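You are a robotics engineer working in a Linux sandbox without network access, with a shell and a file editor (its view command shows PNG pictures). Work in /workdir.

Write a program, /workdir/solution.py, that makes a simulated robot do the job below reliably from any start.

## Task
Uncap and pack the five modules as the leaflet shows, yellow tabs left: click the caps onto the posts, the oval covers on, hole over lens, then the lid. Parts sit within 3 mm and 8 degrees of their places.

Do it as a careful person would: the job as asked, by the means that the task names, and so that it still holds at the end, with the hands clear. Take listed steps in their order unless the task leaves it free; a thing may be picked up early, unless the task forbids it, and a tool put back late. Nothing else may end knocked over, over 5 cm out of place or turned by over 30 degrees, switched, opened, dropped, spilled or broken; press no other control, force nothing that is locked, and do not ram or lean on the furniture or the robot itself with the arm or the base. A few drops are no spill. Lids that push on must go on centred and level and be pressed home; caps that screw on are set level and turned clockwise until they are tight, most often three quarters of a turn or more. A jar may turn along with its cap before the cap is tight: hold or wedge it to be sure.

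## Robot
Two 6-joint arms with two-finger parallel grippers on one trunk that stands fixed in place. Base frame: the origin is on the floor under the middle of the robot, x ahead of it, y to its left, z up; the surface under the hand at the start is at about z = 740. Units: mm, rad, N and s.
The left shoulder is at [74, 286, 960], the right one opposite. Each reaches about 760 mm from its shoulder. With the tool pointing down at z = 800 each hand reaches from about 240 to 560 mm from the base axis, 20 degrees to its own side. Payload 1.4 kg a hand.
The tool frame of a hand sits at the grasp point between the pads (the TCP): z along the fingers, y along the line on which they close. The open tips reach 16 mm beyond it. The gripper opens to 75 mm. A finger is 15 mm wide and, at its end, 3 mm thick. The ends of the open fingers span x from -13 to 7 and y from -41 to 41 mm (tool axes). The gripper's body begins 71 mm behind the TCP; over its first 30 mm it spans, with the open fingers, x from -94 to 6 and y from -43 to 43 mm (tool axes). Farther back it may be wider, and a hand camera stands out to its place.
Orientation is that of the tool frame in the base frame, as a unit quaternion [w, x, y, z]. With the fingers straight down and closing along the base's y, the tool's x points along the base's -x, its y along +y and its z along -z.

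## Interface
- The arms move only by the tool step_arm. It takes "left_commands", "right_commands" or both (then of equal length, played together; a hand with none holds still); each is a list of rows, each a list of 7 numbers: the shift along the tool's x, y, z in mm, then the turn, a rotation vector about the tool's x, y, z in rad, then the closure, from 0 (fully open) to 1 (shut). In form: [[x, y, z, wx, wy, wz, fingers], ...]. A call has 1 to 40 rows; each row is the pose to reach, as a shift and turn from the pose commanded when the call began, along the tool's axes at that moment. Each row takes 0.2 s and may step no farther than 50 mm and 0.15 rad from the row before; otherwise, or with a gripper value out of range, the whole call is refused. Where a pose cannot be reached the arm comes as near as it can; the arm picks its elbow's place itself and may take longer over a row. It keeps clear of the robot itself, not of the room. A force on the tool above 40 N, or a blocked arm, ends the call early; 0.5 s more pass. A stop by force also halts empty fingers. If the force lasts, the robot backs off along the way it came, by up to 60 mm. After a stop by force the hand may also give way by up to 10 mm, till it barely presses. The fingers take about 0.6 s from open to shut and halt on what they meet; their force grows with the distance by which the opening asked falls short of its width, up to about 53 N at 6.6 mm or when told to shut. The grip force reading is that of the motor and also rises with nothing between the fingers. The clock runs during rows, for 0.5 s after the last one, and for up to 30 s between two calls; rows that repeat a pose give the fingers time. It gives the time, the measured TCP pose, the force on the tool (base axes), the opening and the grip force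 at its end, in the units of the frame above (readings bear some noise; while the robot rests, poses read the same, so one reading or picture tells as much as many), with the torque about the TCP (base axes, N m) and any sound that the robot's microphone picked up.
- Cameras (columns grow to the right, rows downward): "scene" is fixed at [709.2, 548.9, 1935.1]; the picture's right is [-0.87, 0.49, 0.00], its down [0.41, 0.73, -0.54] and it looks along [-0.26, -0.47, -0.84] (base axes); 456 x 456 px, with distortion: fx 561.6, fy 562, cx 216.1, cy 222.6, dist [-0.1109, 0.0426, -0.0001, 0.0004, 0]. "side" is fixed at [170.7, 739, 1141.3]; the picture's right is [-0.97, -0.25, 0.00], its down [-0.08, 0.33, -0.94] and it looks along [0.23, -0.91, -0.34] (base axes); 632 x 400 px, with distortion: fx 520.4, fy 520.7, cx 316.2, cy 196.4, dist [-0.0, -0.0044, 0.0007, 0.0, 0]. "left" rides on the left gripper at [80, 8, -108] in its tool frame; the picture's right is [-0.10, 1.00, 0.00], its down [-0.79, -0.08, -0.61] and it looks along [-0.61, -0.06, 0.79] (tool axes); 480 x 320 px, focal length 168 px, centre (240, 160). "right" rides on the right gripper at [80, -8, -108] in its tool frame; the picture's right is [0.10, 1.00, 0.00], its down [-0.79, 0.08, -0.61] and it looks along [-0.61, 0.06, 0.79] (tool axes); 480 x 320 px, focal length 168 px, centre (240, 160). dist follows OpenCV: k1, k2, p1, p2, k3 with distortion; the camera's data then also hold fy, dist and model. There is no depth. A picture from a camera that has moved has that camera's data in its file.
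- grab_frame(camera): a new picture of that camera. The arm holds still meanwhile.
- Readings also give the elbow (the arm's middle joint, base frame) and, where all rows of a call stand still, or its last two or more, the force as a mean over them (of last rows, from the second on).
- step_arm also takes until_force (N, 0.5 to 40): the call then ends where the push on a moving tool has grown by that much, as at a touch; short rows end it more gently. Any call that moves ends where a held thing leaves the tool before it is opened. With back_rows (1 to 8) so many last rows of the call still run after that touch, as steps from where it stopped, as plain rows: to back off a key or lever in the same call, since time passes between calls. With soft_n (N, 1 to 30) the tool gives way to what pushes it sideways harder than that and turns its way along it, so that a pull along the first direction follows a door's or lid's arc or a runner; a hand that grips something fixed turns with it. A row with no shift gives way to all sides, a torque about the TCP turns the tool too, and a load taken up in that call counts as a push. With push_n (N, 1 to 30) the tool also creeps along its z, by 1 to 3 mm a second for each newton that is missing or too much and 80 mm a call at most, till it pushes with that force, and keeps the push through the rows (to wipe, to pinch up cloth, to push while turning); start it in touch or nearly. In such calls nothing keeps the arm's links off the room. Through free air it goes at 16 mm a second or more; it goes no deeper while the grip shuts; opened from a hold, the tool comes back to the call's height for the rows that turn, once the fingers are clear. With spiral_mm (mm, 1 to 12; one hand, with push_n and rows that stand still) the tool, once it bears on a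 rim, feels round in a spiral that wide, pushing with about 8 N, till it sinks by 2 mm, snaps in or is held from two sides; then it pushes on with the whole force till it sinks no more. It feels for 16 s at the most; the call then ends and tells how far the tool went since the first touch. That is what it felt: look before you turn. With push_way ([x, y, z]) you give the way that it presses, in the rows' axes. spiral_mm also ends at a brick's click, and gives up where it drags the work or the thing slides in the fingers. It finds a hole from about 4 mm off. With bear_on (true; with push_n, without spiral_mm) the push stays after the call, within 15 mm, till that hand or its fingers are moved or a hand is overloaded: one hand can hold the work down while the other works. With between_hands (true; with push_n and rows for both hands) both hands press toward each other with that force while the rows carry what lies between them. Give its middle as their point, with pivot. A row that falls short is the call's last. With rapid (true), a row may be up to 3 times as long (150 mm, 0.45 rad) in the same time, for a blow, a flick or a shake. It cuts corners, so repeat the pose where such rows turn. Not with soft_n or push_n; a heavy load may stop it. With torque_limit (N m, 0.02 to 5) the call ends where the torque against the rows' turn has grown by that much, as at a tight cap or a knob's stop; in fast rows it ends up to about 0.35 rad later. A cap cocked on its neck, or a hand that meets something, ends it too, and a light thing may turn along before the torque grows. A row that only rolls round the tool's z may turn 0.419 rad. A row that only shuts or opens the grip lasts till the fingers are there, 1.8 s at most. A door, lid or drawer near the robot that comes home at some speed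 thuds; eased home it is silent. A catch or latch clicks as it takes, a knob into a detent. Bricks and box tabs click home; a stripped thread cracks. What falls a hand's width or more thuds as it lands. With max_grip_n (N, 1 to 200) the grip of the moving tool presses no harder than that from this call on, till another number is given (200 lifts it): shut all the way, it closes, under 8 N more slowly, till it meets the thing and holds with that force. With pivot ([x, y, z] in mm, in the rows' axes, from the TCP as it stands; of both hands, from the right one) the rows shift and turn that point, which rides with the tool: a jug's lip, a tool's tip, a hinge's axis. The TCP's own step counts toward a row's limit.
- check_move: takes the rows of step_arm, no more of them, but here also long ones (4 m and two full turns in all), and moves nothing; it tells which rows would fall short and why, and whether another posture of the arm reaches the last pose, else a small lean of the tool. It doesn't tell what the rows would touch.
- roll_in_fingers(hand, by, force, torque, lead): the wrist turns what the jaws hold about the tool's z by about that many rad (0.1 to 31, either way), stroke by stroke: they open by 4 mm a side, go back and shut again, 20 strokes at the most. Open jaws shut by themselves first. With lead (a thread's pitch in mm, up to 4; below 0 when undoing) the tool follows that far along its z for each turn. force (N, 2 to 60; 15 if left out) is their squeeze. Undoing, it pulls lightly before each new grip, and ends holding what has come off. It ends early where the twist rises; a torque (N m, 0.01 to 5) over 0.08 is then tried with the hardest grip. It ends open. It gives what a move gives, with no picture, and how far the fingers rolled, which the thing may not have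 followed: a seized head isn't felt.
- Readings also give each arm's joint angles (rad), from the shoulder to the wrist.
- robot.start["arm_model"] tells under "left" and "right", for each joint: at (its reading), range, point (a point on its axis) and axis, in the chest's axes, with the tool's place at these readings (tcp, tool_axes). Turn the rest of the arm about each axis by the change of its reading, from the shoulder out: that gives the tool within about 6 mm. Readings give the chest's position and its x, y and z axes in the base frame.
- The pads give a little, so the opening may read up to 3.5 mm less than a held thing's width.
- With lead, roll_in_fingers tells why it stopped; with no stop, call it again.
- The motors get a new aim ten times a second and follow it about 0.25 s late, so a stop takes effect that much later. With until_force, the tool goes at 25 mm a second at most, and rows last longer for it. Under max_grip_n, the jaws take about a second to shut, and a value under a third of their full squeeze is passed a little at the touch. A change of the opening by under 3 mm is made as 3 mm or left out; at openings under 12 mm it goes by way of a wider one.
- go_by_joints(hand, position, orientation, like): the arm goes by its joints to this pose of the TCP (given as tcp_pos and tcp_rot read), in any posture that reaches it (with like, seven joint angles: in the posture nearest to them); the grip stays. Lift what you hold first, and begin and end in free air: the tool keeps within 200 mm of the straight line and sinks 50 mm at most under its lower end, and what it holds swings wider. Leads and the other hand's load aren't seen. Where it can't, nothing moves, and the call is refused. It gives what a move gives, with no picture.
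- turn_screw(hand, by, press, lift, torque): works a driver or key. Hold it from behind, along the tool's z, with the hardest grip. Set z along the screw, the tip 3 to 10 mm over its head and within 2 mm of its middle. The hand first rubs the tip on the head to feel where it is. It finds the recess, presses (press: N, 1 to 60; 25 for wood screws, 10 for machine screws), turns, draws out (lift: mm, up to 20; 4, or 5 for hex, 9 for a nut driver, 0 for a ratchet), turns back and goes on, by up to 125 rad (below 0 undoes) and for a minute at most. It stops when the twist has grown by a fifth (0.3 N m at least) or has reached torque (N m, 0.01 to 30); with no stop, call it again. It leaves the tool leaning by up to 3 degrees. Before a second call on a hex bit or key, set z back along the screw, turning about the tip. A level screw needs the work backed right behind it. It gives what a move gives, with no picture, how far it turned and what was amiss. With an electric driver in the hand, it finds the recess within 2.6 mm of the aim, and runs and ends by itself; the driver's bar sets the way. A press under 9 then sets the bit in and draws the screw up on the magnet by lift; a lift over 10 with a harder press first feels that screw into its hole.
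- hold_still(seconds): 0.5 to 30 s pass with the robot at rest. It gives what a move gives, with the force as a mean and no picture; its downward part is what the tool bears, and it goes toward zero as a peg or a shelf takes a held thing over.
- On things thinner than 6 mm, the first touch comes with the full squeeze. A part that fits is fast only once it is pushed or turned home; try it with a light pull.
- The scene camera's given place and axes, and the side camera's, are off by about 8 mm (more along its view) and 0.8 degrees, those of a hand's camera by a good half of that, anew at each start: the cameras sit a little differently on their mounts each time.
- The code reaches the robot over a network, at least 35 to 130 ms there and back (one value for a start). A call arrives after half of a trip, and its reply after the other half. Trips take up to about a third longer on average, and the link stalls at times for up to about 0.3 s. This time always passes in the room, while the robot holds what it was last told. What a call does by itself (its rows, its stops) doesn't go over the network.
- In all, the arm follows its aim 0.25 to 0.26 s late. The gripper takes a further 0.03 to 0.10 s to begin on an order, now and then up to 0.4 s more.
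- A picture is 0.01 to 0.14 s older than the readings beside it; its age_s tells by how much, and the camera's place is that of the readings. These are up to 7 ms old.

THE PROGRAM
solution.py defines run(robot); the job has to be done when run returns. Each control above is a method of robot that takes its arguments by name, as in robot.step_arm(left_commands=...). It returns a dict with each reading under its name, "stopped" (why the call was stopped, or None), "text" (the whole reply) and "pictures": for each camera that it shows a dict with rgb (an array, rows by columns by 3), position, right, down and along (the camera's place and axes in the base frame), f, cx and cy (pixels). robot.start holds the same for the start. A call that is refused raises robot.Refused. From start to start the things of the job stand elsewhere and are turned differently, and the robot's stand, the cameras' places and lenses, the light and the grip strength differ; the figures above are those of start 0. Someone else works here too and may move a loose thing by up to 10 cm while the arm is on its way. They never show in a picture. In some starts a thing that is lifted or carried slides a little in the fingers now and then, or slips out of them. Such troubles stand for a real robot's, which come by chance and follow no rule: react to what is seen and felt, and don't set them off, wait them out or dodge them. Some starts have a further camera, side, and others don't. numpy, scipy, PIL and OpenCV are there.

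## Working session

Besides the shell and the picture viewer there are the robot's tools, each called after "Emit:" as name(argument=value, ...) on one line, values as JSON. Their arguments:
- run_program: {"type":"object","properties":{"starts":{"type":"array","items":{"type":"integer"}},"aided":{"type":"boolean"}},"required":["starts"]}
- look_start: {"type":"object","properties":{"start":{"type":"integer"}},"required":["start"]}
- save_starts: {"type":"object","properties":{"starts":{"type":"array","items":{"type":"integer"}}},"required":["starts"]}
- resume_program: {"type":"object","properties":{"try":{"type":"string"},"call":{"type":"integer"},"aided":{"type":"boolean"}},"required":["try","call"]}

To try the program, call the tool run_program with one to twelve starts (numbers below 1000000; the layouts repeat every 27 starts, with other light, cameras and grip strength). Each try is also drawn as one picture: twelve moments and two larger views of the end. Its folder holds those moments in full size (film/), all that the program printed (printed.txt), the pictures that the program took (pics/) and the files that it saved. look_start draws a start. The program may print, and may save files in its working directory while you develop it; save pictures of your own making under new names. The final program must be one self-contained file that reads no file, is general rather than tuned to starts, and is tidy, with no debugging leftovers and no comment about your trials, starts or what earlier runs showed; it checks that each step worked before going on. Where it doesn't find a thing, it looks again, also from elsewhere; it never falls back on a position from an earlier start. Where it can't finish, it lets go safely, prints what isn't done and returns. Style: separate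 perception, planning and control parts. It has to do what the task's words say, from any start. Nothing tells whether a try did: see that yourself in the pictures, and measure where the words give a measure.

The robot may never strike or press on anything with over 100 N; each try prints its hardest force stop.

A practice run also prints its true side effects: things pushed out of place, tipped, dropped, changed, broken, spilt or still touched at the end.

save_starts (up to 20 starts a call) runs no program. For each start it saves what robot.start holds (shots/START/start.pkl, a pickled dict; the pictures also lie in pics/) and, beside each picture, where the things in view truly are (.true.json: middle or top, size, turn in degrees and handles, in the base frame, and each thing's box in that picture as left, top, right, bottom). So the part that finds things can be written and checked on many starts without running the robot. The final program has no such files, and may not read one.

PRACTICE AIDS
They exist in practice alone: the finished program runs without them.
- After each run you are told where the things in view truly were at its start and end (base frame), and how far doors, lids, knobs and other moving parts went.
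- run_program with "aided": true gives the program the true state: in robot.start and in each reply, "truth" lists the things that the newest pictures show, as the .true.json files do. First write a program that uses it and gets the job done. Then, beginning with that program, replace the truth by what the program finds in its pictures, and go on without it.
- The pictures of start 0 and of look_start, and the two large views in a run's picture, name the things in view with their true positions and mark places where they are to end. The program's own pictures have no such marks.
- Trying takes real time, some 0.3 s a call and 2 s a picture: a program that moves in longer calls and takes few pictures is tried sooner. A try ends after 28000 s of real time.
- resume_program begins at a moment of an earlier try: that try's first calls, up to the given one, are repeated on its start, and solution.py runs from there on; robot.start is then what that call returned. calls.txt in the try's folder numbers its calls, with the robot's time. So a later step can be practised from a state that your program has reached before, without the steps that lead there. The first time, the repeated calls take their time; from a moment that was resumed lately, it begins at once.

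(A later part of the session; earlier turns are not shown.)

```bash
cd /workdir; wc -l src/*.py; cat e21.py; cat mk.sh; ls runs | tail -5
```

```text
   202 src/a_geometry.py
   322 src/b_shapes.py
   370 src/c_vision.py
   325 src/d_scene.py
   436 src/e_plan.py
   339 src/f_arm.py
   566 src/g_skills.py
   314 src/h_job.py
    63 src/z_dev.py
  2937 total
import traceback, os
def only(job, kind, n=3):
    for _ in range(12):
        if not (job.free_seats(kind) or job.unfastened(kind)) or n == 0: return
        try: job.advance(kind); checkpoint(job)
        except Trouble as t: n -= 1; job.recover(t)
def guarded(f):
    try: f()
    except Exception: dbg(traceback.format_exc()); print('EXC', traceback.format_exc()[-200:])
    finally: save_log()
def run(robot):
    job = Job(robot); start = int(os.getcwd().split('start')[-1].split('_')[0])
    def body():
        job.prepare(); checkpoint(job)
        if 270 <= start < 540:
            off = [[0, 0, 0], [4, 0, 0], [-4, 0, 0], [0, 2.5, 0], [8, 0, 0]][start % 5]; hover = job.hover; offs = [off]
            Job.hover = lambda self, arm, goal, h: Hands.hover(self, arm, goal @ pose(offs.pop() if offs else [0, 0, 0]), h)
            only(job, BLISTER); only(job, LID)
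        else:
            job.work()
        job.finish(); print('calls', _logged.n, 'cpu %.0f' % time.process_time())
    guarded(body)
#!/bin/bash
cat src/[a-y]_*.py src/z_dev.py "$@" > solution.py
045_start12
045_start14
045_start16
045_start2
045_start8
```

Emit:
run_program(starts=[284,281,277,283,294,280], aided=true)

```text
start 284: the program ran to its end; ended at 564 s after 323 calls; force stops 0; side effects: none; picture: runs/046_start284/film.png
truly, at the start (base frame, mm): blister strip middle [300.0, -312.0, 746.0], turned -93.0 degrees; sample module middle [406.0, 343.0, 758.0], turned -43.0 degrees; sample module middle [425.0, 239.0, 758.0], turned -138.0 degrees; sample module middle [357.0, 278.0, 758.0], turned 32.0 degrees; sample module middle [287.0, 316.0, 758.0], turned -98.0 degrees; sample module middle [306.0, 211.0, 758.0], turned 82.0 degrees; round transport cap middle [406.0, 343.0, 765.0], turned -43.0 degrees; oval face cover middle [591.0, -197.0, 745.0], turned 134.0 degrees; round transport cap middle [425.0, 239.0, 765.0], turned -138.0 degrees; oval face cover middle [403.0, -241.0, 753.0], turned -69.0 degrees; round transport cap middle [357.0, 278.0, 765.0], turned 32.0 degrees; oval face cover middle [464.0, -271.0, 753.0], turned 78.0 degrees; round transport cap middle [287.0, 316.0, 765.0], turned -98.0 degrees; oval face cover middle [332.0, -374.0, 745.0], turned -90.0 degrees; round transport cap middle [306.0, 211.0, 765.0], turned 82.0 degrees; oval face cover middle [571.0, -402.0, 745.0], turned 178.0 degrees
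truly, at the end (base frame, mm): blister strip middle [345.0, -20.0, 756.0], turned -90.0 degrees; sample module middle [395.0, 372.0, 758.0], turned -61.0 degrees; sample module middle [395.0, 346.0, 758.0], turned -123.0 degrees; sample module middle [357.0, 278.0, 758.0], turned 32.0 degrees; sample module middle [287.0, 316.0, 758.0], turned -98.0 degrees; sample module middle [306.0, 211.0, 758.0], turned 82.0 degrees; round transport cap middle [395.0, 372.0, 765.0], turned -61.0 degrees; oval face cover middle [591.0, -197.0, 745.0], turned 134.0 degrees; round transport cap middle [395.0, 346.0, 765.0], turned -123.0 degrees; oval face cover middle [403.0, -241.0, 753.0], turned -69.0 degrees; round transport cap middle [357.0, 278.0, 765.0], turned 32.0 degrees; oval face cover middle [464.0, -271.0, 753.0], turned 78.0 degrees; round transport cap middle [287.0, 316.0, 765.0], turned -98.0 degrees; oval face cover middle [332.0, -374.0, 745.0], turned -90.0 degrees; round transport cap middle [306.0, 211.0, 765.0], turned 82.0 degrees; oval face cover middle [571.0, -402.0, 745.0], turned 178.0 degrees
Not done: 5 caps on the posts, 5 modules in the pockets, 5 covers on the modules, the lid on the blister
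calls 323 cpu 88

start 281: the program ran to its end; ended at 559 s after 327 calls; force stops 0; side effects: none; picture: runs/046_start281/film.png
truly, at the start (base frame, mm): blister strip middle [338.0, -218.0, 746.0], turned -91.0 degrees; sample module middle [507.0, 408.0, 758.0], turned -56.0 degrees; sample module middle [501.0, 303.0, 758.0], turned -151.0 degrees; sample module middle [444.0, 356.0, 758.0], turned 19.0 degrees; sample module middle [385.0, 409.0, 758.0], turned -111.0 degrees; sample module middle [379.0, 302.0, 758.0], turned 69.0 degrees; round transport cap middle [507.0, 408.0, 765.0], turned -56.0 degrees; oval face cover middle [555.0, -44.0, 745.0], turned 67.0 degrees; round transport cap middle [501.0, 303.0, 765.0], turned -151.0 degrees; oval face cover middle [427.0, -252.0, 753.0], turned -155.0 degrees; round transport cap middle [444.0, 356.0, 765.0], turned 19.0 degrees; oval face cover middle [468.0, -297.0, 753.0], turned 80.0 degrees; round transport cap middle [385.0, 409.0, 765.0], turned -111.0 degrees; oval face cover middle [574.0, -166.0, 745.0], turned 42.0 degrees; round transport cap middle [379.0, 302.0, 765.0], turned 69.0 degrees; oval face cover middle [437.0, -351.0, 753.0], turned 23.0 degrees
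truly, at the end (base frame, mm): blister strip middle [395.0, 31.0, 756.0], turned -90.0 degrees; sample module middle [507.0, 408.0, 758.0], turned -56.0 degrees; sample module middle [501.0, 303.0, 758.0], turned -151.0 degrees; sample module middle [444.0, 356.0, 758.0], turned 19.0 degrees; sample module middle [385.0, 409.0, 758.0], turned -111.0 degrees; sample module middle [379.0, 302.0, 758.0], turned 69.0 degrees; round transport cap middle [507.0, 408.0, 765.0], turned -56.0 degrees; oval face cover middle [555.0, -44.0, 745.0], turned 67.0 degrees; round transport cap middle [501.0, 303.0, 765.0], turned -151.0 degrees; oval face cover middle [427.0, -252.0, 753.0], turned -155.0 degrees; round transport cap middle [444.0, 356.0, 765.0], turned 19.0 degrees; oval face cover middle [468.0, -297.0, 753.0], turned 80.0 degrees; round transport cap middle [385.0, 409.0, 765.0], turned -111.0 degrees; oval face cover middle [574.0, -166.0, 745.0], turned 42.0 degrees; round transport cap middle [379.0, 302.0, 765.0], turned 69.0 degrees; oval face cover middle [437.0, -351.0, 753.0], turned 23.0 degrees
Not done: 5 caps on the posts, 5 modules in the pockets, 5 covers on the modules, the lid on the blister
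calls 327 cpu 72

start 277: the program ran to its end; ended at 416 s after 204 calls; force stops 0; side effects: none; picture: runs/046_start277/film.png
truly, at the start (base frame, mm): blister strip middle [239.0, -186.0, 746.0], turned -68.0 degrees; sample module middle [361.0, 274.0, 758.0], turned -35.0 degrees; sample module middle [394.0, 175.0, 758.0], turned -130.0 degrees; sample module middle [321.0, 203.0, 758.0], turned 40.0 degrees; sample module middle [247.0, 231.0, 758.0], turned -90.0 degrees; sample module middle [280.0, 129.0, 758.0], turned 90.0 degrees; round transport cap middle [361.0, 274.0, 765.0], turned -35.0 degrees; oval face cover middle [412.0, -300.0, 753.0], turned 29.0 degrees; round transport cap middle [394.0, 175.0, 765.0], turned -130.0 degrees; oval face cover middle [564.0, -189.0, 745.0], turned 15.0 degrees; round transport cap middle [321.0, 203.0, 765.0], turned 40.0 degrees; oval face cover middle [547.0, -270.0, 745.0], turned -172.0 degrees; round transport cap middle [247.0, 231.0, 765.0], turned -90.0 degrees; oval face cover middle [459.0, -431.0, 753.0], turned -18.0 degrees; round transport cap middle [280.0, 129.0, 765.0], turned 90.0 degrees; oval face cover middle [551.0, -520.0, 745.0], turned 99.0 degrees
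truly, at the end (base frame, mm): blister strip middle [346.0, -71.0, 756.0], turned 90.0 degrees; sample module middle [361.0, 274.0, 758.0], turned -35.0 degrees; sample module middle [394.0, 175.0, 758.0], turned -130.0 degrees; sample module middle [321.0, 203.0, 758.0], turned 40.0 degrees; sample module middle [247.0, 231.0, 758.0], turned -90.0 degrees; sample module middle [280.0, 129.0, 758.0], turned 90.0 degrees; round transport cap middle [361.0, 274.0, 765.0], turned -35.0 degrees; oval face cover middle [412.0, -300.0, 753.0], turned 29.0 degrees; round transport cap middle [394.0, 175.0, 765.0], turned -130.0 degrees; oval face cover middle [564.0, -189.0, 745.0], turned 15.0 degrees; round transport cap middle [321.0, 203.0, 765.0], turned 40.0 degrees; oval face cover middle [547.0, -270.0, 745.0], turned -172.0 degrees; round transport cap middle [247.0, 231.0, 765.0], turned -90.0 degrees; oval face cover middle [459.0, -431.0, 753.0], turned -18.0 degrees; round transport cap middle [280.0, 129.0, 765.0], turned 90.0 degrees; oval face cover middle [551.0, -520.0, 745.0], turned 99.0 degrees
Not done: 5 caps on the posts, 5 modules in the pockets, 5 covers on the modules
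calls 204 cpu 76

start 283: the program ran to its end; ended at 249 s after 115 calls; force stops 0; side effects: none; picture: runs/046_start283/film.png
truly, at the start (base frame, mm): blister strip middle [403.0, -258.0, 746.0], turned -91.0 degrees; sample module middle [522.0, 357.0, 758.0], turned -81.0 degrees; sample module middle [473.0, 264.0, 758.0], turned -176.0 degrees; sample module middle [443.0, 336.0, 758.0], turned -6.0 degrees; sample module middle [412.0, 409.0, 758.0], turned -136.0 degrees; sample module middle [362.0, 315.0, 758.0], turned 44.0 degrees; round transport cap middle [522.0, 357.0, 765.0], turned -81.0 degrees; oval face cover middle [615.0, -92.0, 745.0], turned -72.0 degrees; round transport cap middle [473.0, 264.0, 765.0], turned -176.0 degrees; oval face cover middle [474.0, -254.0, 753.0], turned 131.0 degrees; round transport cap middle [443.0, 336.0, 765.0], turned -6.0 degrees; oval face cover middle [639.0, -142.0, 745.0], turned 67.0 degrees; round transport cap middle [412.0, 409.0, 765.0], turned -136.0 degrees; oval face cover middle [483.0, -316.0, 753.0], turned -112.0 degrees; round transport cap middle [362.0, 315.0, 765.0], turned 44.0 degrees; oval face cover middle [698.0, -151.0, 745.0], turned 3.0 degrees
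truly, at the end (base frame, mm): blister strip middle [446.0, 30.0, 756.0], turned -90.0 degrees; sample module middle [522.0, 357.0, 758.0], turned -81.0 degrees; sample module middle [473.0, 264.0, 758.0], turned -176.0 degrees; sample module middle [443.0, 336.0, 758.0], turned -6.0 degrees; sample module middle [412.0, 409.0, 758.0], turned -136.0 degrees; sample module middle [362.0, 315.0, 758.0], turned 44.0 degrees; round transport cap middle [522.0, 357.0, 765.0], turned -81.0 degrees; oval face cover middle [615.0, -92.0, 745.0], turned -72.0 degrees; round transport cap middle [473.0, 264.0, 765.0], turned -176.0 degrees; oval face cover middle [474.0, -254.0, 753.0], turned 131.0 degrees; round transport cap middle [443.0, 336.0, 765.0], turned -6.0 degrees; oval face cover middle [639.0, -142.0, 745.0], turned 67.0 degrees; round transport cap middle [412.0, 409.0, 765.0], turned -136.0 degrees; oval face cover middle [483.0, -316.0, 753.0], turned -112.0 degrees; round transport cap middle [362.0, 315.0, 765.0], turned 44.0 degrees; oval face cover middle [698.0, -151.0, 745.0], turned 3.0 degrees
Not done: 5 caps on the posts, 5 modules in the pockets, 5 covers on the modules, the lid on the blister
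calls 115 cpu 70

start 294: the program ran to its end; ended at 768 s after 396 calls; force stops 0; side effects: none; picture: runs/046_start294/film.png
truly, at the start (base frame, mm): blister strip middle [310.0, -299.0, 746.0], turned -86.0 degrees; sample module middle [412.0, 304.0, 758.0], turned -71.0 degrees; sample module middle [379.0, 205.0, 758.0], turned -166.0 degrees; sample module middle [338.0, 271.0, 758.0], turned 4.0 degrees; sample module middle [295.0, 338.0, 758.0], turned -126.0 degrees; sample module middle [261.0, 236.0, 758.0], turned 54.0 degrees; round transport cap middle [412.0, 304.0, 765.0], turned -71.0 degrees; oval face cover middle [406.0, -262.0, 753.0], turned 169.0 degrees; round transport cap middle [379.0, 205.0, 765.0], turned -166.0 degrees; oval face cover middle [461.0, -327.0, 753.0], turned 99.0 degrees; round transport cap middle [338.0, 271.0, 765.0], turned 4.0 degrees; oval face cover middle [616.0, -304.0, 745.0], turned 54.0 degrees; round transport cap middle [295.0, 338.0, 765.0], turned -126.0 degrees; oval face cover middle [477.0, -455.0, 745.0], turned 40.0 degrees; round transport cap middle [261.0, 236.0, 765.0], turned 54.0 degrees; oval face cover middle [475.0, -400.0, 753.0], turned 17.0 degrees
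truly, at the end (base frame, mm): blister strip middle [345.0, -20.0, 756.0], turned -90.0 degrees; sample module middle [412.0, 304.0, 758.0], turned -71.0 degrees; sample module middle [379.0, 205.0, 758.0], turned -166.0 degrees; sample module middle [338.0, 271.0, 758.0], turned 4.0 degrees; sample module middle [295.0, 338.0, 758.0], turned -126.0 degrees; sample module middle [261.0, 236.0, 758.0], turned 54.0 degrees; round transport cap middle [412.0, 304.0, 765.0], turned -71.0 degrees; oval face cover middle [406.0, -262.0, 753.0], turned 169.0 degrees; round transport cap middle [379.0, 205.0, 765.0], turned -166.0 degrees; oval face cover middle [461.0, -327.0, 753.0], turned 99.0 degrees; round transport cap middle [338.0, 271.0, 765.0], turned 4.0 degrees; oval face cover middle [616.0, -304.0, 745.0], turned 54.0 degrees; round transport cap middle [295.0, 338.0, 765.0], turned -126.0 degrees; oval face cover middle [477.0, -455.0, 745.0], turned 40.0 degrees; round transport cap middle [261.0, 236.0, 765.0], turned 54.0 degrees; oval face cover middle [475.0, -400.0, 753.0], turned 17.0 degrees
Not done: 5 caps on the posts, 5 modules in the pockets, 5 covers on the modules, the lid on the blister
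calls 396 cpu 123

start 280: the program ran to its end; ended at 269 s after 119 calls; force stops 0; side effects: none; picture: runs/046_start280/film.png
truly, at the start (base frame, mm): blister strip middle [334.0, -212.0, 746.0], turned 1.0 degrees; sample module middle [520.0, 300.0, 758.0], turned -62.0 degrees; sample module middle [503.0, 196.0, 758.0], turned -157.0 degrees; sample module middle [452.0, 255.0, 758.0], turned 13.0 degrees; sample module middle [398.0, 314.0, 758.0], turned -117.0 degrees; sample module middle [381.0, 208.0, 758.0], turned 63.0 degrees; round transport cap middle [520.0, 300.0, 765.0], turned -62.0 degrees; oval face cover middle [723.0, -276.0, 745.0], turned 77.0 degrees; round transport cap middle [503.0, 196.0, 765.0], turned -157.0 degrees; oval face cover middle [515.0, -329.0, 753.0], turned -107.0 degrees; round transport cap middle [452.0, 255.0, 765.0], turned 13.0 degrees; oval face cover middle [554.0, -366.0, 753.0], turned 73.0 degrees; round transport cap middle [398.0, 314.0, 765.0], turned -117.0 degrees; oval face cover middle [444.0, -413.0, 745.0], turned -126.0 degrees; round transport cap middle [381.0, 208.0, 765.0], turned 63.0 degrees; oval face cover middle [528.0, -531.0, 745.0], turned -95.0 degrees
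truly, at the end (base frame, mm): blister strip middle [446.0, -70.0, 756.0], turned 90.0 degrees; sample module middle [520.0, 300.0, 758.0], turned -62.0 degrees; sample module middle [503.0, 196.0, 758.0], turned -157.0 degrees; sample module middle [452.0, 255.0, 758.0], turned 13.0 degrees; sample module middle [398.0, 314.0, 758.0], turned -117.0 degrees; sample module middle [381.0, 208.0, 758.0], turned 63.0 degrees; round transport cap middle [520.0, 300.0, 765.0], turned -62.0 degrees; oval face cover middle [723.0, -276.0, 745.0], turned 77.0 degrees; round transport cap middle [503.0, 196.0, 765.0], turned -157.0 degrees; oval face cover middle [515.0, -329.0, 753.0], turned -107.0 degrees; round transport cap middle [452.0, 255.0, 765.0], turned 13.0 degrees; oval face cover middle [554.0, -366.0, 753.0], turned 73.0 degrees; round transport cap middle [398.0, 314.0, 765.0], turned -117.0 degrees; oval face cover middle [444.0, -413.0, 745.0], turned -126.0 degrees; round transport cap middle [381.0, 208.0, 765.0], turned 63.0 degrees; oval face cover middle [528.0, -531.0, 745.0], turned -95.0 degrees
Not done: 5 caps on the posts, 5 modules in the pockets, 5 covers on the modules
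calls 119 cpu 63
```

```bash
cd /workdir; for s in 284 281 277 283 294 280; do echo == $s; grep -n "TROUBLE\|CRASH\|DIP\|DOWN\|gauge\|stands\|stranger\|heard\|Traceback" runs/046_start$s/dev.txt | cut -c1-220 | tail -30; done
```

```text
== 284
61:    DIP blister [0. 0.] calls 9 [-1.2  0.7 -3.4  0.7  0.5  0.2] -2.5 
66:    DOWN blister [ 0.5 -0.6 -1.3  0.  -0.2  0.1] -0.9 0
82:    stands [0.47 0.86 3.49]
96:    gauge -0.5 0.162 0.094 0.47
97:    gauged [-0.6  -0.04  2.08 -0.41  0.7   0.2 ]
135:TROUBLE the lid does not click home
148:    gauge 2.0 0.091 0.067 0.26
149:    gauge 5.0 0.084 0.077 0.26
150:    gauge 2.0 0.071 0.041 0.20
189:TROUBLE the lid does not click home
202:    gauge 4.5 0.040 0.035 0.17
203:    gauge -2.0 0.051 0.050 0.18
204:    gauge 4.0 0.101 0.034 0.21
== 281
70:    DIP blister [0. 0.] calls 29 [-1.3  1.  -4.2  0.6  1.  -0.1] -2.6 
75:    DOWN blister [ 0.5 -0.  -1.2 -0.1 -0.3  0. ] -0.7 0
91:    gauge 0.5 0.142 0.078 0.65
92:    gauged [ 0.56 -0.21  1.92 -0.11 -0.57  0.  ]
128:TROUBLE the lid does not click home
141:    gauge 0.0 0.159 0.107 0.54
142:    gauged [ 0.16 -0.01 -0.36  0.    0.69 -0.19]
178:TROUBLE the lid does not click home
190:    gauge -1.5 0.141 0.109 0.43
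191:    gauged [-0.72 -0.06  0.45 -0.15  0.42 -0.2 ]
227:TROUBLE the lid does not click home
== 277
67:    stands [ 1.35  0.69 -1.81]
99:    DIP blister [0. 0.] calls 8 [ 0.4 -0.7 -2.8 -1.  -0.1  0.1] -2.4 
104:    DOWN blister [ 0.7  0.5 -1.3 -0.   0.3  0. ] -0.9 0
122:    gauge -12.0 0.190 0.139 0.66
123:    gauged [-12.12   0.02  -0.98  -0.05   0.19  -0.03]
136:   # 196 step_arm None ['heard: snap']
== 283
61:    DIP blister [0. 0.] calls 8 [-0.8  0.6 -3.8  0.7  0.6  0. ] -2.9 
66:    DOWN blister [-0.  -0.5 -1.  -0.1 -0.4 -0.1] -0.4 0
79:TROUBLE the lid does not show clearly
89:TROUBLE the lid does not show clearly
99:TROUBLE the lid does not show clearly
== 294
63:TROUBLE the right hand did not get through: stopped in row 16 (right hand): the held thing left the tool; the commanded pose is now the measured one
66:TROUBLE the blister slipped out of the fingers
129:    DIP blister [0. 0.] calls 8 [ 0.7  1.2 -2.2  0.2  0.6 -0.2] -1.3 
143:    DIP blister [0. 0.] calls 8 [ 1.9  0.8 -3.6  0.7 -1.2 -0.1] -1.7 
148:    DOWN blister [-0.6 -0.3 -1.2 -0.2  0.3 -0.1] -0.8 0
164:    stands [-0.48  0.91  0.18]
178:    gauge 0.5 0.183 0.101 0.58
179:    gauged [ 0.55  0.27  1.28  0.06 -0.06 -0.09]
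217:TROUBLE the lid does not click home
235:    stands [-1.33  0.99  0.44]
254:    gauge -5.0 0.113 0.087 0.63
255:    gauged [-4.58  0.08  1.44 -0.01 -0.09  0.31]
293:TROUBLE the lid does not click home
306:TROUBLE the fingers did not close on the lid
== 280
62:    DIP blister [0. 0.] calls 9 [-0.2  0.7 -2.9  1.2  0.3  0.1] -2.4 
67:    DOWN blister [-0.5 -0.7 -1.2 -0.3 -0.2  0.1] -0.9 0
83:    gauge -1.5 0.198 0.103 0.50
84:    gauged [-1.66 -0.07  0.04  0.21  0.49 -0.03]
92:   # 116 step_arm None ['heard: snap']
```

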